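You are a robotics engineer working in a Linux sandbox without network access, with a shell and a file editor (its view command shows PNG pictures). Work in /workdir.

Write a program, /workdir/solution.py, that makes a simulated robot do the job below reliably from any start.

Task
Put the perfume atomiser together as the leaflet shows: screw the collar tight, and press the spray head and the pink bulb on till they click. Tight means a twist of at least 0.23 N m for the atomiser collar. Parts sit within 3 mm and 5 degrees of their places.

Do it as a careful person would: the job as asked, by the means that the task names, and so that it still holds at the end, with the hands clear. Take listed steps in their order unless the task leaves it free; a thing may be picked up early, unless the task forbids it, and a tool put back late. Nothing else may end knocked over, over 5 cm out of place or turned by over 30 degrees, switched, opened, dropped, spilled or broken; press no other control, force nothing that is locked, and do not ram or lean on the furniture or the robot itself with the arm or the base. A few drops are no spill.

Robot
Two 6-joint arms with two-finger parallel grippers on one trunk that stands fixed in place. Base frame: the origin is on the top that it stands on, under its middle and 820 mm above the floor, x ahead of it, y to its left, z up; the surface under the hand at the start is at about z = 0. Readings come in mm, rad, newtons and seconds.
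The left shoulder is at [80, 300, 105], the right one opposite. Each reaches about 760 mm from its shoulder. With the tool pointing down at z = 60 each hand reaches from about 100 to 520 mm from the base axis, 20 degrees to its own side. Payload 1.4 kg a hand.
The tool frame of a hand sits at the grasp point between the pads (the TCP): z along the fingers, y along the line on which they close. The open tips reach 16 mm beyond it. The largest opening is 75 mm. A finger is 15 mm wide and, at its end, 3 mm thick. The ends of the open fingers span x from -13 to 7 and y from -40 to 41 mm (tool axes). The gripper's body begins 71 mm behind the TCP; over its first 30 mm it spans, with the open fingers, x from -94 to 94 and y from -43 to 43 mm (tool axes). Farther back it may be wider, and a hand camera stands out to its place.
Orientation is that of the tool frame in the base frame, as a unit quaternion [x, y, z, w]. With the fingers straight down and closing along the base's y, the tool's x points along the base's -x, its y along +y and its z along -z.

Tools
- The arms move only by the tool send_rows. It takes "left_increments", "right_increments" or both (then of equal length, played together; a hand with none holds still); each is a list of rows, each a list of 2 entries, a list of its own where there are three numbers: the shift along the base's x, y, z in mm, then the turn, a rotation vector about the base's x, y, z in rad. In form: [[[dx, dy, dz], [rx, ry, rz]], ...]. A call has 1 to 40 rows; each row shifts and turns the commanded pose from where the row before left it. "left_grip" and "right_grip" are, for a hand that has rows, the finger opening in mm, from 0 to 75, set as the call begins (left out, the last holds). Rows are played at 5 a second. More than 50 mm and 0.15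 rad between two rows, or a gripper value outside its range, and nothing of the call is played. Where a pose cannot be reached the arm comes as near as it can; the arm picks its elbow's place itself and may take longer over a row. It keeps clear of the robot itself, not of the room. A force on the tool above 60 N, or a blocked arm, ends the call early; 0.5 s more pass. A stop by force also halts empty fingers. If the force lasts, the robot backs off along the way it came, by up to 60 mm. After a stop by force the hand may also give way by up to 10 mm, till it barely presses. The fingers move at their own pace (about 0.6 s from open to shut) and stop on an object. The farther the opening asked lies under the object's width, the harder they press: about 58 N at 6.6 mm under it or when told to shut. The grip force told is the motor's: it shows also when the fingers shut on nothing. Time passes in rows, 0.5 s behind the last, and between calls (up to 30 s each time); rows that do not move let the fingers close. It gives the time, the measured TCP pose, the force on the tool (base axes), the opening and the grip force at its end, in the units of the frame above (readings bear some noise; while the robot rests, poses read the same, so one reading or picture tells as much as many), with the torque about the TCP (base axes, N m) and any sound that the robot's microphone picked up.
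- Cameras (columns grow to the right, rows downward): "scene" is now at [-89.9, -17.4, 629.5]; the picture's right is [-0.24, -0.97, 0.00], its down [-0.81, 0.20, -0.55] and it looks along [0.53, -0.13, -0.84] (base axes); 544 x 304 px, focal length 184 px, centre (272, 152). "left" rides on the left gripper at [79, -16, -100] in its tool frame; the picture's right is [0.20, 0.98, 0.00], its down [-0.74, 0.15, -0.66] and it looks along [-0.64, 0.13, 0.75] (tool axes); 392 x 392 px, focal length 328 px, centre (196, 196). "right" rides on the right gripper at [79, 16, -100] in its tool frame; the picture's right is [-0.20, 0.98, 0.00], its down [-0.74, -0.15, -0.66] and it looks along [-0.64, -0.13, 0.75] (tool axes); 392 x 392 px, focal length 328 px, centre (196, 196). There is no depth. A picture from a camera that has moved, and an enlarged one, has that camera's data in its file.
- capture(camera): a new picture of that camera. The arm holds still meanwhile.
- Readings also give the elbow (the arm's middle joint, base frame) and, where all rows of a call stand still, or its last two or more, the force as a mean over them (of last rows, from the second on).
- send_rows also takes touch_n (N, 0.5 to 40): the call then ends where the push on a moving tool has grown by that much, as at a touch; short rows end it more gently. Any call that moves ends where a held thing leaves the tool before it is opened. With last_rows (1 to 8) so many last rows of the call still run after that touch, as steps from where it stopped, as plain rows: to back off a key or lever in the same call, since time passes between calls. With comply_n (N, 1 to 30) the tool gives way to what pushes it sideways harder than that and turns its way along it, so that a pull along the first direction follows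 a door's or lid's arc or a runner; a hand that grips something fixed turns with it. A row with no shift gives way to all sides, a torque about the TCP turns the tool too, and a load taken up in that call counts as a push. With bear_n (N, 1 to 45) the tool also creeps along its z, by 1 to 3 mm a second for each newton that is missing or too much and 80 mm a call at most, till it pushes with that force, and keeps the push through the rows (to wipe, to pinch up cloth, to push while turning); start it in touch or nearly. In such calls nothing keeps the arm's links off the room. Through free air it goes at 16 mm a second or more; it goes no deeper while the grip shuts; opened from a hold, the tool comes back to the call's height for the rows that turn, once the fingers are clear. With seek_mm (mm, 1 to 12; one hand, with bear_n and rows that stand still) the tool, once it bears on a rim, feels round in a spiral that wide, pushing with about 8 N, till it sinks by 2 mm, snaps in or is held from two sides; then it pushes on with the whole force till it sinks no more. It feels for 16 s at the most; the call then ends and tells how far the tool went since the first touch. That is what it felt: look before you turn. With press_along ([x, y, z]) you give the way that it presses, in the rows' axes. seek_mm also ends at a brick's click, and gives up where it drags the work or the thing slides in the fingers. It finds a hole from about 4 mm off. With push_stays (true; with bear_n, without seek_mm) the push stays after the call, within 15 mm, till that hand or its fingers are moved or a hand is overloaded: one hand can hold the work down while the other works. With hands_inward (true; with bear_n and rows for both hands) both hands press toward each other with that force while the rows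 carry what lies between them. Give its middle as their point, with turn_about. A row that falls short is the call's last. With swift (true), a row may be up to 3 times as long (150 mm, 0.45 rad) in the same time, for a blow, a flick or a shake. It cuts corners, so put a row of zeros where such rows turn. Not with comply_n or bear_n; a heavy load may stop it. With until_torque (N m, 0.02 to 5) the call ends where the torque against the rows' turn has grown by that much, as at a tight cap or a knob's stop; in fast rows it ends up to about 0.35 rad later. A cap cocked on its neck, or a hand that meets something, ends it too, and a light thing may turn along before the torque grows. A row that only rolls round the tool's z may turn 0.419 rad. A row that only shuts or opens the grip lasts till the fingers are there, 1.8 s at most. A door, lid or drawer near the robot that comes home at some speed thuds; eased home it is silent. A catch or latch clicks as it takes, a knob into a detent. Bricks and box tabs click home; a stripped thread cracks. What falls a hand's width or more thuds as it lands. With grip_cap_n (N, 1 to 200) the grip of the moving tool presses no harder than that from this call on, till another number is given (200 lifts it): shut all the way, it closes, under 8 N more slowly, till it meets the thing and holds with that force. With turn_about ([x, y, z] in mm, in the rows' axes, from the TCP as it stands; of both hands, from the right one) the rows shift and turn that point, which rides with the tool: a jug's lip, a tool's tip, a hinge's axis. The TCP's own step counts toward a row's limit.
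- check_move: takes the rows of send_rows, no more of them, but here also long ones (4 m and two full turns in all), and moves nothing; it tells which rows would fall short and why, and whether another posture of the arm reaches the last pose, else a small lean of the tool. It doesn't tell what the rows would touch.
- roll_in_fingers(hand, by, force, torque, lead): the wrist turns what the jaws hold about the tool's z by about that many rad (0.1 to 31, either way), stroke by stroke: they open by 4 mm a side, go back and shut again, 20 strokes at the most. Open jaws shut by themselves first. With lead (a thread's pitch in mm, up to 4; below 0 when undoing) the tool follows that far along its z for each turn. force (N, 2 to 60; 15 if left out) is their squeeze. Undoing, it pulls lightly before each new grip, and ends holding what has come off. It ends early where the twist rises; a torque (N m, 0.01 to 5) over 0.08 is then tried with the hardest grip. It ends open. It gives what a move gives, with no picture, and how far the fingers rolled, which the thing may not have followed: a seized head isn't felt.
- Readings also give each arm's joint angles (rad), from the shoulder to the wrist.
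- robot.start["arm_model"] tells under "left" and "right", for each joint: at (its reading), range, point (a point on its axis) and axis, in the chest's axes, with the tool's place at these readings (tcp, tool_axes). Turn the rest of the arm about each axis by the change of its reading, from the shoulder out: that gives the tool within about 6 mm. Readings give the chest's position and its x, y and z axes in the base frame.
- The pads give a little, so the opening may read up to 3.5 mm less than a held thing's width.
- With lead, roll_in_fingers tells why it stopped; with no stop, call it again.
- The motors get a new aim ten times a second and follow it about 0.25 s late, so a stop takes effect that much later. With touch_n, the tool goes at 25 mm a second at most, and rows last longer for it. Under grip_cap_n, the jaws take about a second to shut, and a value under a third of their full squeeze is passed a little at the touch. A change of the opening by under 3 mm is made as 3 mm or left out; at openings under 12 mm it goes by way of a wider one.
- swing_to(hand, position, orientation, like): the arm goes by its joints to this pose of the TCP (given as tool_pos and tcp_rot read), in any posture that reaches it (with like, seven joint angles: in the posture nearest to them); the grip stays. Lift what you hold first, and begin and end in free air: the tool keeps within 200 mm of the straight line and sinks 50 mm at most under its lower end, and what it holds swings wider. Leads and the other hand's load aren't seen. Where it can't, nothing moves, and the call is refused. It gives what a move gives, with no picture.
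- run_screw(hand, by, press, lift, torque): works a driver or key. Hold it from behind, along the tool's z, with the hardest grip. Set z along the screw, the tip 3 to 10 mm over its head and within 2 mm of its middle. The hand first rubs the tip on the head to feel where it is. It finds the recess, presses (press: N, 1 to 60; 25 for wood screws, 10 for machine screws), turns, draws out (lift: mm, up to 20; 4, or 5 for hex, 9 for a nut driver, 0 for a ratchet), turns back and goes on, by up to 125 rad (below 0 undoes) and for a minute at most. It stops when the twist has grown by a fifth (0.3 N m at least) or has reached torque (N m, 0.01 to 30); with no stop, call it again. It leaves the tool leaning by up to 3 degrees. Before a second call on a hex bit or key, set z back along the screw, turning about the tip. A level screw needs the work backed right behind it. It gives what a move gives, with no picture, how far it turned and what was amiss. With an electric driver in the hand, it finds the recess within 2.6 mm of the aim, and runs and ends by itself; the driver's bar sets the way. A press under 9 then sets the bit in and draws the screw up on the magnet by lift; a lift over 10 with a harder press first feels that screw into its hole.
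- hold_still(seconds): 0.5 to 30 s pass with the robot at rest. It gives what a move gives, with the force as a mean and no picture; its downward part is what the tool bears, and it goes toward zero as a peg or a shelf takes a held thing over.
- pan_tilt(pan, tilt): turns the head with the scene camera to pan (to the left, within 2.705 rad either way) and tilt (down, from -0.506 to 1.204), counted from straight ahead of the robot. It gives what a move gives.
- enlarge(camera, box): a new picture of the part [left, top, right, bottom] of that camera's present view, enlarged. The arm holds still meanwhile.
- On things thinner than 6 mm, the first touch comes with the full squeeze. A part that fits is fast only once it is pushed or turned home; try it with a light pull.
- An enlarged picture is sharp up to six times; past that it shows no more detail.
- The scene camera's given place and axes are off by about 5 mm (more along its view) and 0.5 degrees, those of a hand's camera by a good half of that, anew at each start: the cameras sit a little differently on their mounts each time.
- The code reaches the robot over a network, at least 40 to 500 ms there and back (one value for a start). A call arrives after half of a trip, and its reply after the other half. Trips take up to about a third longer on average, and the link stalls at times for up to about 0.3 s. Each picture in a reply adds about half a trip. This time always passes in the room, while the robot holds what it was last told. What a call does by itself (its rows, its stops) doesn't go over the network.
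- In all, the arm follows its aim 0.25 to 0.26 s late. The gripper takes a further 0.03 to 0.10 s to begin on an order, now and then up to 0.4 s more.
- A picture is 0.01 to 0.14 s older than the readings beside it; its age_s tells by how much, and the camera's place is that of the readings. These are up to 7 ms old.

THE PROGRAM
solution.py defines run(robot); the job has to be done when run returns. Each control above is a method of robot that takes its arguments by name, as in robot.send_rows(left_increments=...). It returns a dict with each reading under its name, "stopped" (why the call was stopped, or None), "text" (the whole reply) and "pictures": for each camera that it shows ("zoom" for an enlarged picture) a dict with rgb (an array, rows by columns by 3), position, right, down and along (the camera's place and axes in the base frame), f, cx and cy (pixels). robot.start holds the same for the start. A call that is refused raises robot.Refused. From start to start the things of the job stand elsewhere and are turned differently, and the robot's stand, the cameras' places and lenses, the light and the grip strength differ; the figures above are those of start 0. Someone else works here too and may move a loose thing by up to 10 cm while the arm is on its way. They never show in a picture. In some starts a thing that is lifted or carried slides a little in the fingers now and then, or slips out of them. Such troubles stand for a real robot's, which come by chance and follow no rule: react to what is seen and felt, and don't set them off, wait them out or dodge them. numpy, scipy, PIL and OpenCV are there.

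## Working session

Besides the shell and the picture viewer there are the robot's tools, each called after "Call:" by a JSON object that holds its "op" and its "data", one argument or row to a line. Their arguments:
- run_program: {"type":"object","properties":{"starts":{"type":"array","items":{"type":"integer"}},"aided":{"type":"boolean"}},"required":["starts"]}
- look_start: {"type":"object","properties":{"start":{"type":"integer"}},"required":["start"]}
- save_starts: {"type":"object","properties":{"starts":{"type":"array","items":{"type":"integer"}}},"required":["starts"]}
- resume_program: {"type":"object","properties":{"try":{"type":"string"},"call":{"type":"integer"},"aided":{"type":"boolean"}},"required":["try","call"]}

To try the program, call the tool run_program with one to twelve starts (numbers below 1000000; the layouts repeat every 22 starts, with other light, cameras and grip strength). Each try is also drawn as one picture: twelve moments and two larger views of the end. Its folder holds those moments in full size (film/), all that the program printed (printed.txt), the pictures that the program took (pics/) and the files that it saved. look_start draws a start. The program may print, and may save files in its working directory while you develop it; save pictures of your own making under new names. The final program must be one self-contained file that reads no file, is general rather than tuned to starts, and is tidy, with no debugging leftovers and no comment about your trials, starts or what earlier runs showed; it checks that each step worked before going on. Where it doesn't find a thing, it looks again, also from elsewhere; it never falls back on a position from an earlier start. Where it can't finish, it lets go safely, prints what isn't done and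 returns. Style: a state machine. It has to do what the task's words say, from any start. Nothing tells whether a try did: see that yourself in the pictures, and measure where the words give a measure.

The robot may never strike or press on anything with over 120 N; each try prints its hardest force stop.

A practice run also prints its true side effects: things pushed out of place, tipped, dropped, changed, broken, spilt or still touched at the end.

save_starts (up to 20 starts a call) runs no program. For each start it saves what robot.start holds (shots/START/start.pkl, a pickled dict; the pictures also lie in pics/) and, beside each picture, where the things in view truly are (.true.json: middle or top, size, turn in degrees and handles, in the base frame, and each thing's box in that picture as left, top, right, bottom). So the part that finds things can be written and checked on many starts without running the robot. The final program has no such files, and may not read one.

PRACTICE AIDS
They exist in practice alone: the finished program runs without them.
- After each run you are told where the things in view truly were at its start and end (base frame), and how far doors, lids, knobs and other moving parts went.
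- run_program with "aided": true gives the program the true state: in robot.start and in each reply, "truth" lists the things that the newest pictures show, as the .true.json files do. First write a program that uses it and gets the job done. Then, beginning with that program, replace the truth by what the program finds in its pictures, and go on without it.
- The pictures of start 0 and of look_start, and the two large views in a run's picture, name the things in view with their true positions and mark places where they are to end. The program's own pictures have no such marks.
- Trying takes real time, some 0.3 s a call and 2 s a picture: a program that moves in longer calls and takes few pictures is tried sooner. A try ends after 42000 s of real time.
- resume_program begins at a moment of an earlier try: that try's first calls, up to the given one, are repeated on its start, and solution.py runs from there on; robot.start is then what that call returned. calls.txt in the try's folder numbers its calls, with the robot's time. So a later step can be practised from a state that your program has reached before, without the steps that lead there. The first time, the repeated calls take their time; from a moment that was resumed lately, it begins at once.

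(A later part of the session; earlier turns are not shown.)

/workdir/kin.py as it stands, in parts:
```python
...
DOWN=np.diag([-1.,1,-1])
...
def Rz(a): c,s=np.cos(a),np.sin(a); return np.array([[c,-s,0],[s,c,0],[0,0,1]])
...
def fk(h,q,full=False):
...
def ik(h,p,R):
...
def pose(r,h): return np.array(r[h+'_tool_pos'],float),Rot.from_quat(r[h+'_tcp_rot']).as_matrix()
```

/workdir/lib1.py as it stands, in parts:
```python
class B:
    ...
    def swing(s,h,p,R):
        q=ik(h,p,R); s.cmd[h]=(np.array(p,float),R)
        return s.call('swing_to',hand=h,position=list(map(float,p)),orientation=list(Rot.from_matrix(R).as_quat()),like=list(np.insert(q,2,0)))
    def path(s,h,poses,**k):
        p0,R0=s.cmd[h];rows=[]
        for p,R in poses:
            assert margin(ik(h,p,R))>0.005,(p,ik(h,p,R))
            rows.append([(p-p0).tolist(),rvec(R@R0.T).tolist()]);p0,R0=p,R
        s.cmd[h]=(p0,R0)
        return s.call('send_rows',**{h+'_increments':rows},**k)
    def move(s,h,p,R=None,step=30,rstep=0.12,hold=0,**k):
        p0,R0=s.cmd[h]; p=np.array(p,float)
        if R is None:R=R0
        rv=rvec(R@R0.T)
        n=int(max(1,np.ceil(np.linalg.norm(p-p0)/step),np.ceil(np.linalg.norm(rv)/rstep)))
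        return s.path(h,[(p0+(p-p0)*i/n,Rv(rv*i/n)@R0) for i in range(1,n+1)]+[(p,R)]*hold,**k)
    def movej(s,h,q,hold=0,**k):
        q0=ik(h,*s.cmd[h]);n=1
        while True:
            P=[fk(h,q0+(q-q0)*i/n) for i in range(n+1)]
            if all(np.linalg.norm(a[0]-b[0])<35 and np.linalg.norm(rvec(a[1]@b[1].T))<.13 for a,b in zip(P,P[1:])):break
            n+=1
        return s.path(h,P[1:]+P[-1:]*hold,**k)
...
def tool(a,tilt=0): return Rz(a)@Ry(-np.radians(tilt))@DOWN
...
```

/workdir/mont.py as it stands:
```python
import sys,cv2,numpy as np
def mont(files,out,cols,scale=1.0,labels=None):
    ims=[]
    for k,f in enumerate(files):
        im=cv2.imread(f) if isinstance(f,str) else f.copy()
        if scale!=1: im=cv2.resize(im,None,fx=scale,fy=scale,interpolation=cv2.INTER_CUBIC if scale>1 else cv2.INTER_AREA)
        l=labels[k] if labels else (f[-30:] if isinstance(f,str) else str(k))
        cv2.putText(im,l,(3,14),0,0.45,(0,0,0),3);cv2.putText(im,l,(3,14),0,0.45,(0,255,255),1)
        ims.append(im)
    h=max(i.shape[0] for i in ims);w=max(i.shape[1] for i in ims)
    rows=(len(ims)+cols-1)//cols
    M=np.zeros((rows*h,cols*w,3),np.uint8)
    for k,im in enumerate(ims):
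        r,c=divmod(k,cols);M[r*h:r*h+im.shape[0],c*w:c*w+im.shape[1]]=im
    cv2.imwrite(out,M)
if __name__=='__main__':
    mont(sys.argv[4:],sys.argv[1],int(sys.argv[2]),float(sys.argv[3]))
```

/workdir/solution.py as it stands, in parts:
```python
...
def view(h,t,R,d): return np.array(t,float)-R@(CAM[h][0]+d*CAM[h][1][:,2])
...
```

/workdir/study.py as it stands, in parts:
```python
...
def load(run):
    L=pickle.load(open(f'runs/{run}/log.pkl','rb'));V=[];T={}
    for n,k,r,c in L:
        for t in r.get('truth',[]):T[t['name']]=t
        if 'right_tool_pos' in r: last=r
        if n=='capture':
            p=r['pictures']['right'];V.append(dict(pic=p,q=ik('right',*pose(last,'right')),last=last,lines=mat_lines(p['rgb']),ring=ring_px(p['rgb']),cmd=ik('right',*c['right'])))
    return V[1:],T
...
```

Call:
{"op": "run_program", "data": {
  "starts": [1]
}}

```text
start 1: the program ran to its end; ended at 60 s after 73 calls; force stops 0; side effects: none; picture: runs/009_start1/film.png
truly, at the start (base frame, mm): cut glass flacon middle [269.0, -51.0, 39.0], turned -136.0 degrees; atomiser collar middle [374.0, -251.0, 10.0], turned -177.0 degrees; atomiser bulb middle [300.0, -358.0, 38.0], turned -90.0 degrees; hair dryer switch middle [365.0, 291.0, 40.0], turned to -0.0 degrees (shut 0.0, open 50.0); hot roller middle [372.0, 348.0, 22.0], turned 90.0 degrees; hair dryer middle [348.0, 258.0, 28.0], turned -90.0 degrees; roller heater lid middle [537.0, 244.0, 94.0], turned to -0.0 degrees (shut 0.0, open 95.0); nail lamp button middle [561.0, -246.0, 101.0], slid to -0.0 (shut 0.0, open 3.0); roller heater switch middle [468.0, 169.0, 21.0], turned to -0.0 degrees (shut 0.0, open 50.0); atomiser parts board middle [306.0, -210.0, 27.0],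 turned -90.0 degrees; roller heater middle [538.0, 244.0, 27.0], turned -90.0 degrees; cleaner start button middle [445.0, 439.0, 17.0], slid to -0.0 (shut 0.0, open 3.0); nail lamp middle [541.0, -191.0, 45.0], turned -90.0 degrees; curling wand cord middle [557.0, -417.0, 41.0]; toothbrush charger middle [567.0, -371.0, 9.0], turned -90.0 degrees; hair dryer cord middle [584.0, 391.0, 48.0]
truly, at the end (base frame, mm): cut glass flacon middle [269.0, -51.0, 39.0], turned -136.0 degrees; sealing ring middle [277.0, -125.0, 12.0], turned -90.0 degrees; atomiser collar middle [374.0, -251.0, 10.0], turned -177.0 degrees; spray head middle [267.0, -290.0, 26.0], turned -90.0 degrees; atomiser bulb middle [300.0, -358.0, 38.0], turned -90.0 degrees; atomiser parts board middle [306.0, -210.0, 27.0], turned -90.0 degrees; wide middle drawer middle [98.0, 71.0, -111.0], slid to 0.0 (shut 0.0, open 240.0); curling wand switch middle [293.0, -503.0, 37.0], turned to -0.0 degrees (shut 0.0, open 50.0); nail lamp middle [541.0, -191.0, 45.0], turned -90.0 degrees; hair dryer middle [348.0, 258.0, 28.0], turned -90.0 degrees; roller drawer middle [103.0, -431.0, -129.0], slid to 0.0 (shut 0.0, open 240.0); roller heater switch middle [468.0, 169.0, 21.0], turned to -0.0 degrees (shut 0.0, open 50.0); wax warmer middle [529.0, 19.0, 30.0], turned -90.0 degrees; hair dryer switch middle [365.0, 291.0, 40.0], turned to -0.0 degrees (shut 0.0, open 50.0); curling wand middle [299.0, -603.0, 11.0], turned -90.0 degrees; curling wand cord middle [557.0, -417.0, 41.0]
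truly, parts that move: hair dryer switch turns from 0 (shut) to 50 (open) degrees: -0 at the start, -0 to -0 on the way, -0 at the end; roller heater lid turns from 0 (shut) to 95 (open) degrees: -0 at the start, -0 to -0 on the way, -0 at the end; nail lamp button slides from 0 (shut) to 3 (open) mm: -0 at the start, -0 to -0 on the way, -0 at the end; roller heater switch turns from 0 (shut) to 50 (open) degrees: -0 at the start, -0 to -0 on the way, -0 at the end; cleaner start button slides from 0 (shut) to 3 (open) mm: -0 at the start, -0 to -0 on the way, -0 at the end; ultrasonic cleaner lid turns from 0 (shut) to 100 (open) degrees: -0 at the start, -0 to -0 on the way, -0 at the end; wide middle drawer slides from 0 (shut) to 240 (open) mm: 0 at the start, 0 to 0 on the way, 0 at the end; roller drawer slides from 0 (shut) to 240 (open) mm: 0 at the start, 0 to 0 on the way, 0 at the end
```

```bash
cd /workdir; python3 -c "
import numpy as np
np.set_printoptions(precision=0,suppress=True,linewidth=250)
o=np.load('runs/009_start1/steps.npy');print(o[4:].T.round().astype(int))"; F=($(ls runs/009_start1/pics/*.png | grep -v 000_)); python3 mont.py v/a.png 4 1 ${F[0]} ${F[1]} ${F[2]} ${F[3]} ${F[6]} ${F[7]} ${F[10]} ${F[12]}
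```

```text
[[  0  10  12  13  14  16  18  19  20  22  24  25  26  28  30  31  32  34  36  37  38  40  42  43  44  46  48  49  20  18  16  15  14  12  10   9   8   6   4   3   2   0  -2  -3  -4  -6  -8  -9]
 [ -8   2   2   5   6  10  11  11  12  11  16  20  21  21  20  26  26  26  26  32  32  34  33  33  40  38  39  40  25  23  22  22  16  13  12  12  13  10   4   5   4   0   0   0  -1  -4  -5  -6]
 [-13  -1   1   1   3   2  11  12  11  10  10  12  11  10  20  20  20  20  20  25  25  25  26  25  31  32  31  30  31  32  31  31  30  28  27  26  27  27  21  20  19  15  15  15  14  14   7   7]
 [-12  -6  -5   3   3   8   8   9  11  11  14  15  21  23  22  22  22  22  24  23  24  30  30  35  36  38  39  42  42  41  40  35  34  34  32  31  26  19  19  19  18  19  16  15   8   3   5   4]
 [-13  -3  -1   6   7  12  12  12  13  14  16  16  22  25  25  26  26  26  27  27  28  29  30  36  38  38  42  44  38  34  31  26  23  23  22  21  16  13  12  10   8   9   7   5   2  -2   0  -2]
 [ -7   1   3   3   3   7   8   8   8  10  12  18  18  18  18  24  24  24  24  31  31  33  31  32  39  37  39  39  34  31  31  31  24  23  22  22  22  21  14  14  12  11  11  11  10   9   7   7]
 [-13 -10  -3   0   0   9   8   8   7  10  15  15  16  16  17  19  19  19  19  31  31  31  30  32  33  32  33  33  33  28  28  28  26  22  20  20  20  18   8   8   7   7   7   7   6   3   0  -1]]
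```

View /workdir/v/a.png

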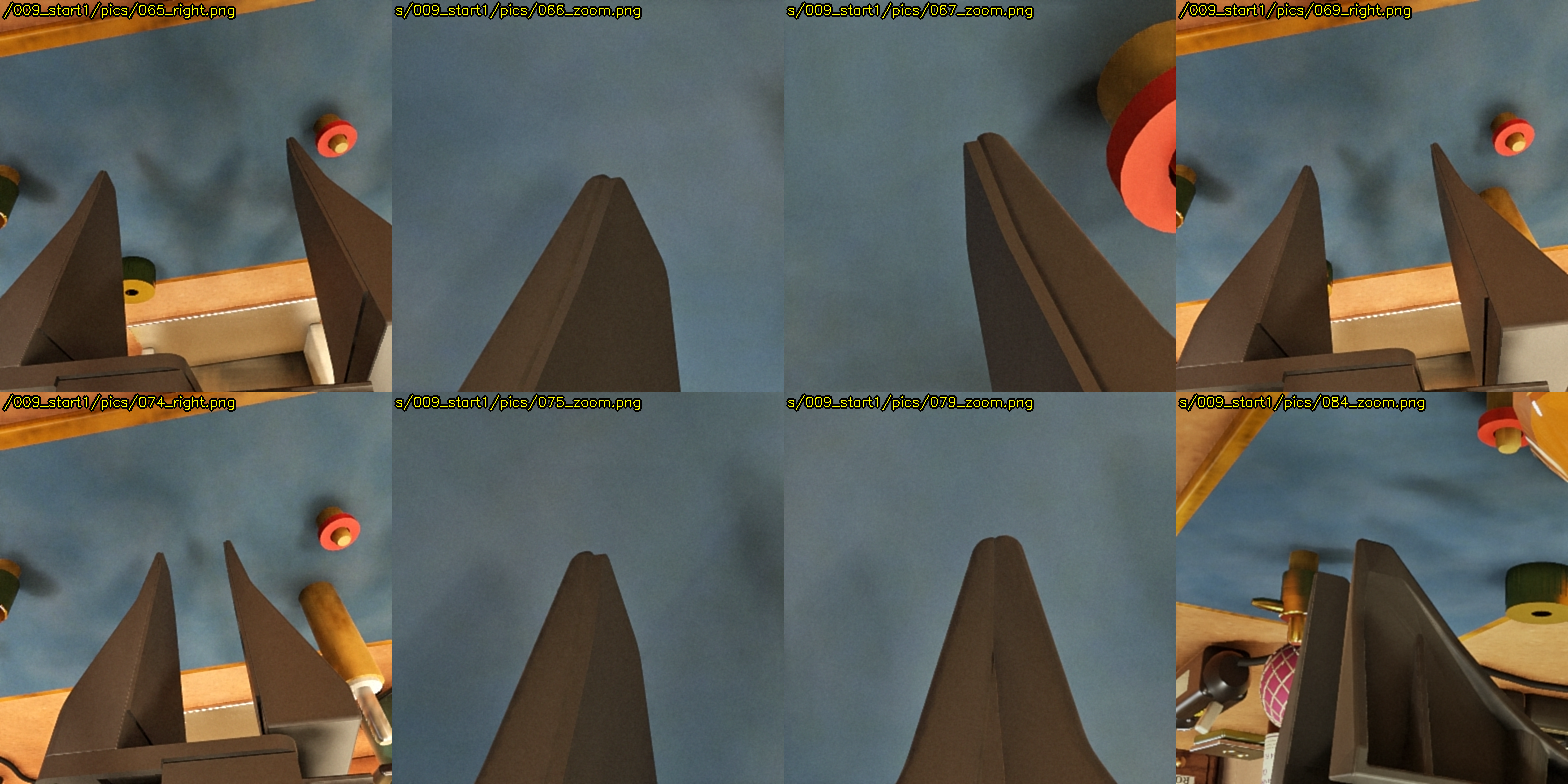

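```bash
cd /workdir; cat kin.py lib1.py > solution.py; cat >> solution.py <<'E'
def run(robot):
    b=B(robot);h='right'
    p=np.array([270,-170,135.]);R=Rz(.5)@DOWN
    b.swing(h,np.array([300,-280,200.]),tool(0,20))
    b.move(h,p,R)
    rng=np.random.default_rng(0);q0=ik(h,p,R);out={}
    for name,back,rows in (('a',40,(1,1,0)),('b',45,(1,1,.5,0)),('c',60,(1,1,.6,.3,0)),('d',50,(1,0))):
        o=[]
        for k in range(12):
            q=q0+rng.uniform(-4,4,6)*1e-3
            r=b.path(h,[fk(h,q-np.array([1,1.2,-1.2,1,1,1])*back*1e-3*w) for w in rows])
            o.append(np.r_[(ik(h,*pose(r,h))-q)*1e3,pose(r,h)[0]-fk(h,q)[0]])
        o=np.array(o);print(name,o.mean(0),o.std(0))
    for name,back,rows in (('e',40,(1,1,0)),('f',55,(1,1,0))):
        o=[]
        for k in range(12):
            q=q.copy();q[3:5]=q0[3:5]+rng.uniform(-4,4,2)*1e-3
            r=b.path(h,[fk(h,q-np.array([0,0,0,1,1,0])*back*1e-3*w) for w in rows])
            o.append(np.r_[(ik(h,*pose(r,h))-q)*1e3,pose(r,h)[0]-fk(h,q)[0]])
        o=np.array(o);print(name,o.mean(0),o.std(0))
    p0=pose(r,h)[0]
    for k in range(5):
        q=q+[0,.008,0,0,0,0];r=b.movej(h,q);print(pose(r,h)[0]-p0,end='')
E
```

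```text
(no output)
```

Call:
{"op": "run_program", "data": {
  "starts": [9]
}}

```text
start 9: the program ran to its end; ended at 110 s after 79 calls; force stops 0; side effects: none; picture: runs/010_start9/film.png
truly, at the start (base frame, mm): cut glass flacon middle [324.0, -30.0, 46.0], turned 177.0 degrees; dip tube middle [289.0, 28.0, 53.0], turned -81.0 degrees; sealing ring middle [233.0, 19.0, 18.0], turned -81.0 degrees; atomiser bulb middle [296.0, -213.0, 44.0], turned -81.0 degrees; roller heater switch middle [400.0, 338.0, 26.0], turned to -0.0 degrees (shut 0.0, open 50.0); curling wand switch middle [327.0, -352.0, 42.0], turned to -0.0 degrees (shut 0.0, open 50.0); rechargeable cell middle [431.0, -337.0, 6.0], turned -61.0 degrees; wax heat dial middle [396.0, 185.0, 38.0], turned to 0.0 degrees (shut 0.0, open 140.0); roller heater lid middle [457.0, 423.0, 99.0], turned to -0.0 degrees (shut 0.0, open 95.0); wax warmer middle [483.0, 199.0, 35.0], turned -81.0 degrees; curling wand middle [347.0, -450.0, 16.0], turned -81.0 degrees; roller heater middle [457.0, 423.0, 33.0], turned -81.0 degrees; sprung minus contact middle [555.0, -326.0, 22.0], slid to -0.0 (shut 0.0, open 4.0); curling wand cord middle [575.0, -228.0, 47.0]; battery charger middle [568.0, -324.0, 12.0], turned -81.0 degrees; wax warmer cord middle [599.0, 289.0, 81.0]
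truly, at the end (base frame, mm): cut glass flacon middle [324.0, -30.0, 46.0], turned 177.0 degrees; dip tube middle [289.0, 28.0, 53.0], turned -81.0 degrees; sealing ring middle [233.0, 19.0, 18.0], turned -81.0 degrees; atomiser collar middle [357.0, -103.0, 16.0], turned 176.0 degrees; spray head middle [251.0, -150.0, 32.0], turned -81.0 degrees; atomiser bulb middle [296.0, -213.0, 44.0], turned -81.0 degrees; roller heater switch middle [400.0, 338.0, 26.0], turned to -0.0 degrees (shut 0.0, open 50.0); wax heat dial middle [396.0, 185.0, 38.0], turned to 0.0 degrees (shut 0.0, open 140.0); roller heater lid middle [457.0, 423.0, 99.0], turned to -0.0 degrees (shut 0.0, open 95.0); wax warmer middle [483.0, 199.0, 35.0], turned -81.0 degrees; atomiser parts board middle [277.0, -62.0, 33.0], turned -81.0 degrees; roller heater middle [457.0, 423.0, 33.0], turned -81.0 degrees; wax warmer cord middle [599.0, 289.0, 81.0]; curling wand switch middle [327.0, -352.0, 42.0], turned to -0.0 degrees (shut 0.0, open 50.0); hair dryer middle [268.0, 408.0, 33.0], turned -81.0 degrees; hot roller middle [278.0, 501.0, 28.0], turned 99.0 degrees
truly, parts that move: roller heater switch turns from 0 (shut) to 50 (open) degrees: -0 at the start, -0 to -0 on the way, -0 at the end; curling wand switch turns from 0 (shut) to 50 (open) degrees: -0 at the start, -0 to -0 on the way, -0 at the end; wax heat dial turns from 0 (shut) to 140 (open) degrees: 0 at the start, 0 to 0 on the way, 0 at the end; roller heater lid turns from 0 (shut) to 95 (open) degrees: -0 at the start, -0 to -0 on the way, -0 at the end; sprung minus contact slides from 0 (shut) to 4 (open) mm: -0 at the start, -0 to -0 on the way, -0 at the end
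a [ -4.1 -16.   18.7 -13.4 -13.4 -14.3  -1.7  -0.4  -0.8] [2.4 2.4 3.1 1.6 1.6 2.4 0.6 0.5 0.5]
b [ -4.3 -12.2  16.4 -12.5 -14.  -14.9  -1.4  -0.1  -1.2] [3.  2.7 3.5 2.7 1.6 2.8 0.6 0.6 0.5]
c [ -7.3 -17.   21.  -13.  -16.5 -17.2  -2.1  -1.   -1.1] [1.7 1.7 2.3 2.2 0.9 2.6 0.3 0.4 0.4]
d [ -7.1 -19.6  22.5 -13.8 -14.7 -14.6  -2.2  -1.3  -0.9] [3.  2.9 3.1 2.  1.8 2.3 0.6 0.7 0.4]
e [ -3.3 -10.9  13.3 -14.  -14.6  -8.4  -0.7   1.   -0.9] [2.  1.8 2.6 2.2 2.2 2.7 0.5 0.6 0.3]
f [ -3.1  -9.5  10.4 -16.5 -17.5  -7.3   0.1   2.2  -0.7] [0.9 0.6 0.7 2.5 2.5 0.8 0.4 0.5 0.2]
[-1.1 -2.1  0.2][-1.4 -1.9 -2.6][-1.1 -2.2 -3. ][-0.9 -2.5 -5. ][-0.9 -2.4 -7.7]
```

```bash
cd /workdir
mkdir -p src; cat > src/a_kin.py <<'E'
"""Puts the bulb atomiser together with the right arm and its hand camera.

Lengths are in mm, angles in rad. The sizes of the kit are those of the nominal
kit; its real scale, like every position, is measured anew in each run.
"""
import cv2
import numpy as np
from scipy.optimize import least_squares
from scipy.spatial.transform import Rotation

UP = np.array([0.0, 0.0, 1.0])


class Trouble(Exception):
    """A step did not work out; the state machine decides how to go on."""


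# ---------------------------------------------------------------- geometry

def rot_x(a):
    c, s = np.cos(a), np.sin(a)
    return np.array([[1, 0, 0], [0, c, -s], [0, s, c]])


def rot_y(a):
    c, s = np.cos(a), np.sin(a)
    return np.array([[c, 0, s], [0, 1, 0], [-s, 0, c]])


def rot_z(a):
    c, s = np.cos(a), np.sin(a)
    return np.array([[c, -s, 0], [s, c, 0], [0, 0, 1]])


def rot(vector):
    return Rotation.from_rotvec(vector).as_matrix()


def rot_vector(matrix):
    return Rotation.from_matrix(matrix).as_rotvec()


def norm(v):
    return np.linalg.norm(v, axis=-1)


def unit(v):
    return v / (norm(v)[..., None] + 1e-12)


def wrap(angle):
    return (angle + np.pi) % (2 * np.pi) - np.pi


def heading(v):
    return np.arctan2(v[1], v[0])


def angle_between(a, b):
    return np.arctan2(norm(np.cross(a, b)), np.dot(a, b))


def turn_onto(a, b):
    """The shortest rotation that takes direction a to direction b."""
    return rot(unit(np.cross(a, b)) * angle_between(a, b))


# -------------------------------------------------------------- kinematics

SHOULDER = np.array([60.0, -300.0, 105.0])
JOINT_SIGN = np.array([1, 1, 1, 1, -1, -1.0])
JOINT_HOME = np.array([0, 0, np.pi / 2, np.pi / 2, np.pi / 2, 0])
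JOINT_LOW = np.array([-2.583, -1.536, 0.035, -1.536, 0.035, -2.059])
JOINT_HIGH = np.array([3.019, 2.059, 3.054, 1.536, 3.107, 2.059])
UPPER_ARM, FOREARM, WRIST = 264.0, np.array([245.0, 0, 60.0]), 74.0
WRIST_TO_TCP = np.array([-44.0, 0, -166.3])
FINGERS_DOWN = np.diag([-1.0, 1.0, -1.0])


def forward(q):
    """Position and orientation of the TCP at the joint angles q."""
    a = JOINT_SIGN * (q - JOINT_HOME)
    pitch = a[1] + a[2] + a[3]
    in_plane = (np.array([20.0, 0, 0]) + rot_y(a[1])[:, 2] * UPPER_ARM
                + rot_y(a[1] + a[2]) @ FOREARM - rot_y(pitch)[:, 2] * WRIST)
    hand = rot_z(a[0]) @ rot_y(pitch) @ rot_x(a[4]) @ rot_z(a[5])
    return SHOULDER + rot_z(a[0]) @ in_plane + hand @ WRIST_TO_TCP, hand @ FINGERS_DOWN


def inverse(p, R):
    """Joint angles for a pose of the TCP; NaN where it lies out of reach."""
    hand = R @ FINGERS_DOWN
    wrist = p - hand @ WRIST_TO_TCP - SHOULDER
    swing = heading(wrist)
    M = rot_z(-swing) @ hand
    pitch = np.arctan2(M[0, 2], M[2, 2])
    r = np.hypot(wrist[0], wrist[1]) - 20 + WRIST * np.sin(pitch)
    z = wrist[2] + WRIST * np.cos(pitch)
    cosine = (UPPER_ARM ** 2 + r * r + z * z - FOREARM @ FOREARM) / (2 * UPPER_ARM * np.hypot(r, z))
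    if abs(cosine) > 1:
        return np.full(6, np.nan)
    lift = np.arctan2(r, z) - np.arccos(cosine)
    fore = (np.arctan2(FOREARM[2], FOREARM[0])
            - np.arctan2(z - UPPER_ARM * np.cos(lift), r - UPPER_ARM * np.sin(lift)))
    angles = [swing, lift, fore - lift, pitch - fore,
              np.arcsin(np.clip(-M[1, 2], -1, 1)), np.arctan2(M[1, 0], M[1, 1])]
    return JOINT_HOME + JOINT_SIGN * angles


def joint_margin(q):
    """How far the nearest joint is from its stop; negative if q cannot be taken."""
    return -1.0 if np.isnan(q).any() else min((q - JOINT_LOW).min(), (JOINT_HIGH - q).min())


def position_jacobian(q):
    return np.array([forward(q + 1e-4 * e)[0] - forward(q)[0] for e in np.eye(6)]).T / 1e-4


def outward(p):
    """Heading of a point as seen from the shoulder."""
    return heading(np.asarray(p)[:2] - SHOULDER[:2])


def tool_frame(yaw, tilt=0.0, lean=0.0):
    """Fingers down with the camera looking along yaw, the tips swung ahead by tilt and aside by lean."""
    return rot_z(yaw) @ rot_y(-tilt) @ rot_x(lean) @ FINGERS_DOWN
E
cat > src/b_arm.py <<'E'


# --------------------------------------------------------------------- arm

class Arm:
    """The right arm: moves it in true coordinates despite its offsets and joint friction."""

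    DEAD_BAND = np.array([7.0, 15, 16, 12, 13, 13]) * 1e-3
    RUN_UP = np.array([1.0, 1.2, -1.2, 1, 1, 1]) * 0.014
    MARGIN = 0.012

    def __init__(self, robot):
        self.robot = robot
        self.offsets = np.zeros(6)
        self.mount_shift, self.mount_turn = np.zeros(3), np.zeros(3)
        self.sounds = []
        self.read(robot.start)
        self.rebase()
        picture = robot.start["pictures"]["right"]
        p, R = forward(self.q)
        place, axes = camera_as_read(picture)
        self.camera_place, self.camera_axes = R.T @ (place - p), R.T @ axes
        self.picture_size = picture["rgb"].shape[1]
        self.focal = picture["f"]

    def read(self, reply):
        self.reply = reply
        R = Rotation.from_quat(reply["right_tcp_rot"]).as_matrix()
        self.q = inverse(np.array(reply["right_tool_pos"], float), R)
        self.opening = float(reply["right_opening"])
        self.force = np.array(reply["right_ft_force"], float)
        self.torque = np.array(reply["right_wrist_torque"], float)

    def rebase(self):
        """Takes the measured pose as the commanded one, as the robot does after a stop."""
        self.command = self.q.copy()
        self.aim = self.q.copy()
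        self.side = np.zeros(6)
        self.bias = np.zeros(6)

    @property
    def pose(self):
        return forward(self.q + self.offsets)

    @property
    def aimed_pose(self):
        return forward(self.aim + self.offsets)

    def joints_for(self, p, R):
        return inverse(np.asarray(p, float), R) - self.offsets

    def camera_in_tool(self):
        return (self.camera_place + self.camera_axes @ self.mount_shift,
                self.camera_axes @ rot(self.mount_turn))

    def play(self, commands, **options):
        """Sends commanded joint angles as rows. Returns whether all of them were played."""
        poses = [forward(q) for q in [self.command] + list(commands)]
        rows = [[(p1 - p0).tolist(), rot_vector(R1 @ R0.T).tolist()]
                for (p0, R0), (p1, R1) in zip(poses, poses[1:])]
        reply = self.robot.send_rows(right_increments=rows, **options)
        self.read(reply)
        self.command = commands[-1].copy()
        if reply["stopped"] or "out of reach" in reply["text"]:
            self.rebase()
            return False
        return True

    def follow(self, path, rest=1, **options):
        """Moves through joint angles, each joint's command leading it by its dead band."""
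        commands, turned_at, command = [], self.aim.copy(), self.command.copy()
        for q in path:
            gone = q - turned_at
            moves = (gone * self.side > 0) | (np.abs(gone) > 0.004)
            self.side = np.where(moves, np.sign(gone), self.side)
            turned_at = np.where(moves, q, turned_at)
            command = np.where(moves, q + self.bias + self.side * self.DEAD_BAND, command)
            commands.append(np.clip(command, JOINT_LOW + 0.002, JOINT_HIGH - 0.002))
        commands += commands[-1:] * rest
        self.aim = turned_at
        return all(self.play(commands[i:i + 40], **options) for i in range(0, len(commands), 40))

    def line(self, p, R=None, step=25.0):
        """Joint angles along the straight line from the aimed pose to another."""
        p0, R0 = self.aimed_pose
        turn = np.zeros(3) if R is None else rot_vector(R @ R0.T)
        count = int(max(1, np.ceil(norm(p - p0) / step), np.ceil(norm(turn) / 0.085)))
        return [self.joints_for(p0 + (p - p0) * t, rot(turn * t) @ R0)
                for t in np.arange(1, count + 1) / count]

    def arc(self, start, end):
        """Joint angles along the straight line in joint space."""
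        count = 1
        while True:
            path = [start + (end - start) * t for t in np.arange(count + 1) / count]
            poses = [forward(q) for q in path]
            if all(norm(p1 - p0) < 30 and norm(rot_vector(R1 @ R0.T)) < 0.09
                   for (p0, R0), (p1, R1) in zip(poses, poses[1:])):
                return path[1:]
            count += 1 + count // 4

    def run(self, path, **options):
        """Follows a path through free air."""
        if min(joint_margin(q) for q in path) < 0:
            raise Trouble("a pose is out of reach")
        if not self.follow(path, **options):
            raise Trouble("a move was stopped: %s" % (self.reply["stopped"] or "out of reach"))

    def move(self, p, R=None, step=25.0, **options):
        self.run(self.line(np.asarray(p, float), R, step), **options)

    def shift(self, by, step=25.0, **options):
        self.move(self.aimed_pose[0] + by, None, step, **options)

    def settle(self, p, R=None, within=0.5, tries=8):
        """Comes to rest at a point by short run-ups from one side, until the miss is small."""
        q = self.joints_for(p, self.aimed_pose[1] if R is None else R)
        for _ in range(tries):
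            self.run([q - self.RUN_UP * k for k in (1.5, 1.5, 0.9, 0.4, 0)])
            self.bias = np.clip(self.bias + 0.7 * (q - self.q), -0.04, 0.04)
            miss = self.pose[0] - p
            if norm(miss[:2]) < within and abs(miss[2]) < 2 * within:
                break
        return norm(miss[:2])

    def grip(self, opening, force=200):
        self.play([self.command], right_grip=float(opening), grip_cap_n=force)
        return self.opening

    def shoot(self, centre=None, zoom=1.0):
        """A picture of the hand camera, enlarged about a pixel if asked."""
        if zoom <= 1:
            return Shot(self, self.robot.capture(camera="right")["pictures"]["right"])
        half = int(self.picture_size / zoom / 2)
        u, v = np.clip(np.round(centre), half, self.picture_size - half).astype(int).tolist()
        reply = self.robot.enlarge(camera="right", box=[u - half, v - half, u + half, v + half])
        return Shot(self, reply["pictures"]["zoom"])

    def pixel_of(self, points):
        """Where points of the room are expected in the hand camera's whole picture."""
        p, R = self.pose
        place, axes = self.camera_in_tool()
        local = ((points - p) @ R - place) @ axes
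        return local[..., :2] / np.maximum(local[..., 2:], 1.0) * self.focal + self.picture_size / 2

    def shoot_at(self, points, room=1.15):
        """A picture enlarged so that it just shows the given points."""
        pixels = self.pixel_of(np.asarray(points, float))
        low, high = pixels.min(0), pixels.max(0)
        return self.shoot((low + high) / 2, min(5.0, self.picture_size / (room * (high - low).max())))
E
cat > src/c_shot.py <<'E'


# ---------------------------------------------------------------- pictures

MAT_COLOUR = np.array([68.0, 92.0, 108.0], np.float32)
FINGER = np.array([[4, 0, 16], [-5, 0, 16], [4, 3, 16], [-5, 3, 16], [7, 0, 0], [7, 8, 0], [-13, 0, 2],
                   [-13, 7, 2], [8, 0, -66], [8, 30, -52], [8, 30, -66], [-60, 0, -55], [-60, 30, -58]], float)
FINGERTIP = np.array([3.0, 1.8, 16.0])
RAIL = np.array([[x, y, z] for x in (-94, 9) for y in (-62, 62) for z in (-58, -90)], float)


def camera_as_read(picture):
    axes = np.array([picture["right"], picture["down"], picture["along"]], float).T
    return np.array(picture["position"], float), Rotation.from_matrix(axes).as_matrix()


def sample(image, pixels):
    """Bilinear values of an image at pixel coordinates of any shape."""
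    flat = np.asarray(pixels, np.float32).reshape(-1, 2) - 0.5
    count = len(flat)
    grid = np.resize(flat, (max(1, -(-count // 1024)) * 1024, 2)).reshape(-1, 1024, 2)
    values = cv2.remap(image, grid, None, cv2.INTER_LINEAR, borderMode=cv2.BORDER_REPLICATE)
    return values.reshape((-1,) + image.shape[2:])[:count].reshape(pixels.shape[:-1] + image.shape[2:])


def blur(image, sigma):
    return cv2.GaussianBlur(image, (0, 0), sigma)


def fill_hull(mask, pixels):
    cv2.fillConvexPoly(mask, cv2.convexHull(np.clip(pixels, -5000, 5000).astype(np.int32)), 1)


class Shot:
    """A picture of the hand camera with the true pose of the camera and of the tool."""

    def __init__(self, arm, picture):
        self.rgb = np.asarray(picture["rgb"], np.float32)
        self.f, self.centre = picture["f"], np.array([picture["cx"], picture["cy"]], float)
        self.size = np.array(self.rgb.shape[1::-1])
        self.q, self.opening = arm.q.copy(), arm.opening
        p, R = forward(self.q)
        place, axes = camera_as_read(picture)
        self.read_place, self.read_axes = R.T @ (place - p), R.T @ axes
        self.locate(arm.offsets, arm.mount_shift, arm.mount_turn)

    def locate(self, offsets, mount_shift, mount_turn):
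        self.tcp, self.tool = forward(self.q + offsets)
        self.place = self.tcp + self.tool @ (self.read_place + self.read_axes @ mount_shift)
        self.axes = self.tool @ self.read_axes @ rot(mount_turn)
        self.cache = {}

    def project(self, points):
        local = (points - self.place) @ self.axes
        return local[..., :2] / np.maximum(local[..., 2:], 1.0) * self.f + self.centre

    def rays(self, pixels):
        flat = (np.asarray(pixels, float) - self.centre) / self.f
        return unit(np.concatenate([flat, np.ones_like(flat[..., :1])], -1)) @ self.axes.T

    def on_level(self, pixels, z):
        """Where the rays through pixels meet the level z."""
        rays = self.rays(pixels)
        return self.place + rays * (z - self.place[2]) / np.minimum(rays[..., 2:], -1e-3)

    def from_tool(self, points):
        return self.tcp + points @ self.tool.T

    def finger(self, side, points=FINGER):
        """Points of one finger in the room."""
        return self.from_tool((points + [0, self.opening / 2, 0]) * [1, side, 1])

    def pixels_per_mm(self, point):
        return self.f / norm(point - self.place)

    def hand_mask(self):
        """The pixels that the gripper covers."""
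        if "hand" not in self.cache:
            mask = np.zeros(self.rgb.shape[:2], np.uint8)
            for side in (-1, 1):
                fill_hull(mask, self.project(self.finger(side, FINGER[:8])))
                fill_hull(mask, self.project(self.finger(side, FINGER[4:])))
            fill_hull(mask, self.project(self.from_tool(RAIL)))
            self.cache["hand"] = cv2.dilate(mask, np.ones((2 * int(self.f / 250) + 3,) * 2, np.uint8))
        return self.cache["hand"]
E
cat > src/d_board.py <<'E'


# ------------------------------------------------------ board and calibration

MAT_HALF = np.array([186.0, 91.0])
BOARD_HALF, BOARD_THICK = np.array([190.0, 95.0]), 8.0


def mat_gain(shots):
    """Colour gains that give the board's blue mat its nominal colour."""
    pixels = np.vstack([blur(s.rgb, 2)[::3, ::3][s.hand_mask()[::3, ::3] == 0] for s in shots]) + 3
    red, green, blue = pixels.T
    pixels = pixels[(red < 150) & (green > 45) & (blue > 0.8 * green) & (green > 0.85 * red)]
    if len(pixels) < 500:
        raise Trouble("the parts board is not in view")
    cold = np.log(pixels[:, 1] * pixels[:, 2] / pixels[:, 0] ** 2)
    return (MAT_COLOUR / np.median(pixels[cold > np.percentile(cold, 70) - 0.2], 0)).astype(np.float32)


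def mat_mask(shot, gain):
    """The pixels that have the mat's colour."""
    if "mat" not in shot.cache:
        red, green, blue = cv2.split(blur(shot.rgb * gain, 0.9) + 3)
        mask = (blue > 1.22 * red) & (blue > 0.95 * green) & (green > 1.08 * red) & (green < 215)
        shot.cache["mat"] = cv2.morphologyEx(mask.astype(np.uint8), cv2.MORPH_OPEN, np.ones((3, 3)))
    return shot.cache["mat"]


def mat_borders(shot, gain):
    """Straight stretches of the mat's border as pairs of pixels, the mat lying to their left in the room."""
    mask = mat_mask(shot, gain) & (1 - shot.hand_mask())
    contours = cv2.findContours(mask, cv2.RETR_EXTERNAL, cv2.CHAIN_APPROX_NONE)[0]
    largest = max([cv2.contourArea(c) for c in contours], default=0)
    if largest < 3000:
        return []
    whole = np.vstack([c[:, 0] for c in contours if cv2.contourArea(c) > 0.15 * largest]) + 0.5
    soft = blur(mask.astype(np.float32), 2.5)
    normals = -unit(sample(cv2.merge([cv2.Sobel(soft, -1, 1, 0), cv2.Sobel(soft, -1, 0, 1)]), whole))
    image = blur(shot.rgb * gain, 0.8)
    beyond = sample(image, whole + 3.5 * normals)
    keep = ((beyond[:, 0] > 1.4 * beyond[:, 2]) & (sample(shot.hand_mask(), whole + 3.5 * normals) == 0)
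            & (whole.min(1) > 4) & ((shot.size - whole).min(1) > 4))
    points, normals = whole[keep], normals[keep]
    steps = np.arange(-3, 4.6, 0.25)
    warmth = sample(image[..., 0] - image[..., 2], points[:, None] + steps[:, None] * normals[:, None])
    rise = np.clip(np.diff(warmth, axis=1), 0, None) ** 3
    points = points + normals * (rise @ (steps[1:] - 0.125) / (rise.sum(1) + 1e-9))[:, None]
    borders = []
    while len(points) > 30:
        best = np.zeros(len(points), bool)
        for i in range(0, len(points), 6):
            middle, normal = points[i], normals[i]
            for band in (2.5, 1.5, 0.8):
                on = (np.abs((points - middle) @ normal) < band) & (normals @ normal > 0.9)
                if on.sum() < 10:
                    break
                middle = points[on].mean(0)
                across = np.linalg.svd(points[on] - middle, full_matrices=False)[2][1]
                normal = across * np.sign(across @ normal)
            if on.sum() > best.sum():
                best, line = on, (middle, normal)
        if best.sum() < 32:
            break
        middle, normal = line
        along = np.array([normal[1], -normal[0]])
        ends = np.percentile((points[best] - middle) @ along, [8, 92])
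        if ((whole - middle) @ normal).max() < 4:
            borders.append(middle + ends[:, None] * along)
        points, normals = points[~best], normals[~best]
    return borders


def fingertip_pixel(shot, side, gain):
    """The end of one finger in an enlarged picture that shows it against the mat, or None."""
    expected = shot.project(shot.finger(side, FINGERTIP))
    image = blur(shot.rgb * gain, 1.5) + 3
    cold = np.log(image[..., 2] / image[..., 0])
    mat = mat_mask(shot, gain) > 0
    core = cv2.erode(shot.hand_mask(), np.ones((41, 41), np.uint8)) > 0
    if mat.mean() < 0.2 or not core.any():
        return None
    dark = cold < (np.median(cold[mat]) + np.median(cold[core])) / 2
    labels = cv2.connectedComponents(cv2.morphologyEx(dark.astype(np.uint8), cv2.MORPH_OPEN, np.ones((3, 3))))[1]
    rows, columns = np.nonzero(labels == np.bincount(labels[core], minlength=2)[1:].argmax() + 1)
    if not len(rows):
        return None
    scale = shot.pixels_per_mm(shot.tcp)
    cap = rows <= rows.min() + 0.5 * scale
    found = np.array([columns[cap].mean() + 0.5, rows.min()])
    width = np.ptp(columns[rows <= rows.min() + 3 * scale]) / scale
    return found if norm(found - expected) < 9 * scale and 2.5 < width < 8 else None


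class Board:
    """The parts board: middle of its mat, heading of its long side, and the scale of the kit."""

    def __init__(self, middle, yaw, scale):
        self.middle, self.yaw, self.scale = np.asarray(middle, float), yaw, scale

    def point(self, u, v, z=0.0):
        return self.middle + self.scale * rot_z(self.yaw) @ [u, v, z]

    def local(self, points):
        return (points - self.middle) @ rot_z(self.yaw) / self.scale

    def corners(self):
        return np.array([self.point(*(MAT_HALF * s)) for s in ((1, -1), (1, 1), (-1, 1), (-1, -1))])

    def side_of(self, shot, border):
        """Index of the corner at which the side that a border belongs to begins, and their angle."""
        a, b = shot.on_level(border, self.middle[2])
        quarters = (heading(b - a) - self.yaw) / (np.pi / 2) - 1
        return int(np.round(quarters)) % 4, abs(quarters - np.round(quarters)) * np.pi / 2


def rough_board(shots, gain):
    """The board from pictures of a camera that is not yet calibrated."""
    pieces = [s.on_level(b, 0.0) for s in shots for b in mat_borders(s, gain)]
    pieces = np.array([p for p in pieces if norm(p[:, :2] - SHOULDER[:2]).max() < 750]).reshape(-1, 2, 3)
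    if len(pieces) < 3:
        raise Trouble("the parts board is not in view")
    spans = pieces[:, 1] - pieces[:, 0]
    lengths, headings = norm(spans), np.arctan2(spans[:, 1], spans[:, 0])
    yaw = np.angle(lengths @ np.exp(4j * headings)) / 4 - np.pi / 2
    quarters = (headings - yaw) / (np.pi / 2) - 1
    sides = np.where(np.abs(quarters - np.round(quarters)) < 0.2, np.round(quarters) % 4, -1)
    local = pieces.mean(1) @ rot_z(yaw)
    middle = np.zeros(3)
    for axis in (0, 1):
        guesses = [np.median(local[sides == side, axis]) - sign * MAT_HALF[axis]
                   for side, sign in ((axis, 1), (axis + 2, -1)) if (sides == side).any()]
        if not guesses or np.ptp(guesses) > 120:
            raise Trouble("the parts board is not wholly in view")
        middle[axis] = np.mean(guesses)
    return Board(rot_z(yaw) @ middle, yaw, 1.0)


def calibrate(arm, board, views, tips):
    """Fits joint offsets, camera mount and board to the mat's borders and the fingertips.

    views holds (shot, borders), tips holds (shot, side, pixel). Returns the board and the misfit in pixels.
    """
    shots = [view[0] for view in views] + [tip[0] for tip in tips]
    lines = [(shot, border, board.side_of(shot, border)) for shot, borders in views for border in borders]
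    lines = [(shot, border, side) for shot, border, (side, angle) in lines if angle < 0.25]
    if len({side for _, _, side in lines}) < 4:
        raise Trouble("not all sides of the parts board were seen")
    spread = np.r_[0.003, [0.02] * 2, [0.045] * 3, [2.5] * 3, [0.005] * 3, 100, 100, 15, 0.3, 0.06]
    prior = np.r_[np.zeros(12), board.middle[:2], 0.0, board.yaw, 1.0]

    def misfit(x):
        values = prior + x * spread
        for shot in shots:
            shot.locate(values[:6], values[6:9], values[9:12])
        corners = Board(values[12:15], values[15], values[16]).corners()
        errors = []
        for shot, border, side in lines:
            plane = unit(np.cross(corners[side] - shot.place, corners[(side + 1) % 4] - shot.place))
            errors.extend(shot.rays(border) @ plane * arm.focal)
        for shot, side, pixel in tips:
            errors.extend(2 * (shot.project(shot.finger(side, FINGERTIP)) - pixel) * arm.focal / shot.f)
        return np.array(errors)

    x = np.zeros(len(prior))
    for knee in (8.0, 2.0, 0.8):
        def cost(x):
            errors = misfit(x)
            return np.r_[np.sign(errors) * knee * np.sqrt(np.log1p((errors / knee) ** 2)) / 0.7, x]
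        x = least_squares(cost, x, max_nfev=15, diff_step=None).x
    errors = misfit(x)
    values = prior + x * spread
    arm.offsets, arm.mount_shift, arm.mount_turn = values[:6], values[6:9], values[9:12]
    return Board(values[12:15], values[15], values[16]), float(np.percentile(np.abs(errors), 75))
E
cat > src/log.py <<'E'


import pickle, traceback
np.set_printoptions(precision=2, suppress=True, linewidth=170)
class Rec:
    def __init__(s, robot):
        s._r = robot; s.start = robot.start; s.Refused = robot.Refused; s.log = [('start', {}, robot.start)]
    def __getattr__(s, name):
        f = getattr(s._r, name)
        def g(**k):
            r = f(**k); s.log.append((name, k, r)); return r
        return g
LOG = []; KEEP = {}; REC = []
def say(*a):
    LOG.append('[%d] ' % (len(REC[0].log) - 1) + ' '.join(('%.2f' % x if isinstance(x, (float, np.floating)) else str(x)) for x in a))
def run(robot):
    rec = Rec(robot); REC.append(rec)
    try: dev(rec)
    except BaseException:
        say(traceback.format_exc()); print(traceback.format_exc()[-600:])
    pickle.dump((rec.log, KEEP), open('log.pkl', 'wb'))
    open('say.txt', 'w').write('\n'.join(LOG) + '\n')
E
cat > build.py <<'E'
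import sys,glob,re
src=''.join(open(f).read() for f in sorted(glob.glob('src/[a-k]_*.py')))
open('lib.py','w').write(src+'\ndef say(*a): pass\nKEEP={}\n')
if len(sys.argv)>1 and sys.argv[1]=='final':
    out=''.join(l for l in src.splitlines(True) if not l.rstrip().endswith('#D'))
else:
    out=src.replace('def run(robot):','def real_run(robot):')+open('src/log.py').read()+open(sys.argv[1] if len(sys.argv)>1 else 'dev.py').read()
open('solution.py','w').write(out)
compile(out,'solution.py','exec')
E
python3 - <<'E'
import sys; sys.path.insert(0,'.')
import subprocess; open('dev.py','w').write(''); subprocess.run(['python3','build.py'])
from lib import *
import pickle
from mont import mont
L=pickle.load(open('runs/009_start1/log.pkl','rb'))
class R: start=pickle.load(open('shots/1/start.pkl','rb'))
arm=Arm(R);ims=[];S=[]
for n,k,r,c in L:
    if 'right_tool_pos' in r: arm.read(r)
    if n in('capture','enlarge') and k['camera']=='right':
        S.append(Shot(arm,list(r['pictures'].values())[0]))
g=mat_gain(S[:1]);print(g)
for i,s in enumerate(S):
    im=s.rgb[...,::-1].astype(np.uint8).copy()
    cv2.drawContours(im,cv2.findContours(s.hand_mask(),0,1)[0],-1,(0,255,0),1)
    if i%3==0: ims.append(im)
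    else:
        side=-1 if i%3==1 else 1
        t=fingertip_pixel(s,side,g);print(s.opening,side,s.f,s.centre,t,s.project(s.finger(side,FINGERTIP)))
mont(ims,'v/a.png',4,1)
E
```

```text
[0.8287328 0.9460478 1.0512412]
74.9 -1 1628.3 [674.8 302.7] [213.14480874 176.        ] [234.8004903  173.60433565]
74.9 1 1628.3 [-267.9  426.7] [207.12204724 133.        ] [201.53967813 140.90920413]
50.2 -1 1628.3 [526.  317.6] [203.98275862 166.        ] [219.81731009 167.77971968]
50.2 1 1628.3 [-94.3 416.8] [220.953125 152.      ] [221.86312433 160.31983689]
25.1 -1 1628.3 [377.1 337.4] [198.03846154 160.        ] [214.35560317 160.54485873]
25.1 1 1628.3 [ 79.4 397. ] [238.83333333 160.        ] [248.77489319 163.02084595]
0.0 -1 1628.3 [228.3 352.3] [217.07058824 144.        ] [208.11618634 151.23633138]
0.0 1 1628.3 [228.3 352.3] [217.07058824 144.        ] [249.76285112 144.05192941]
```

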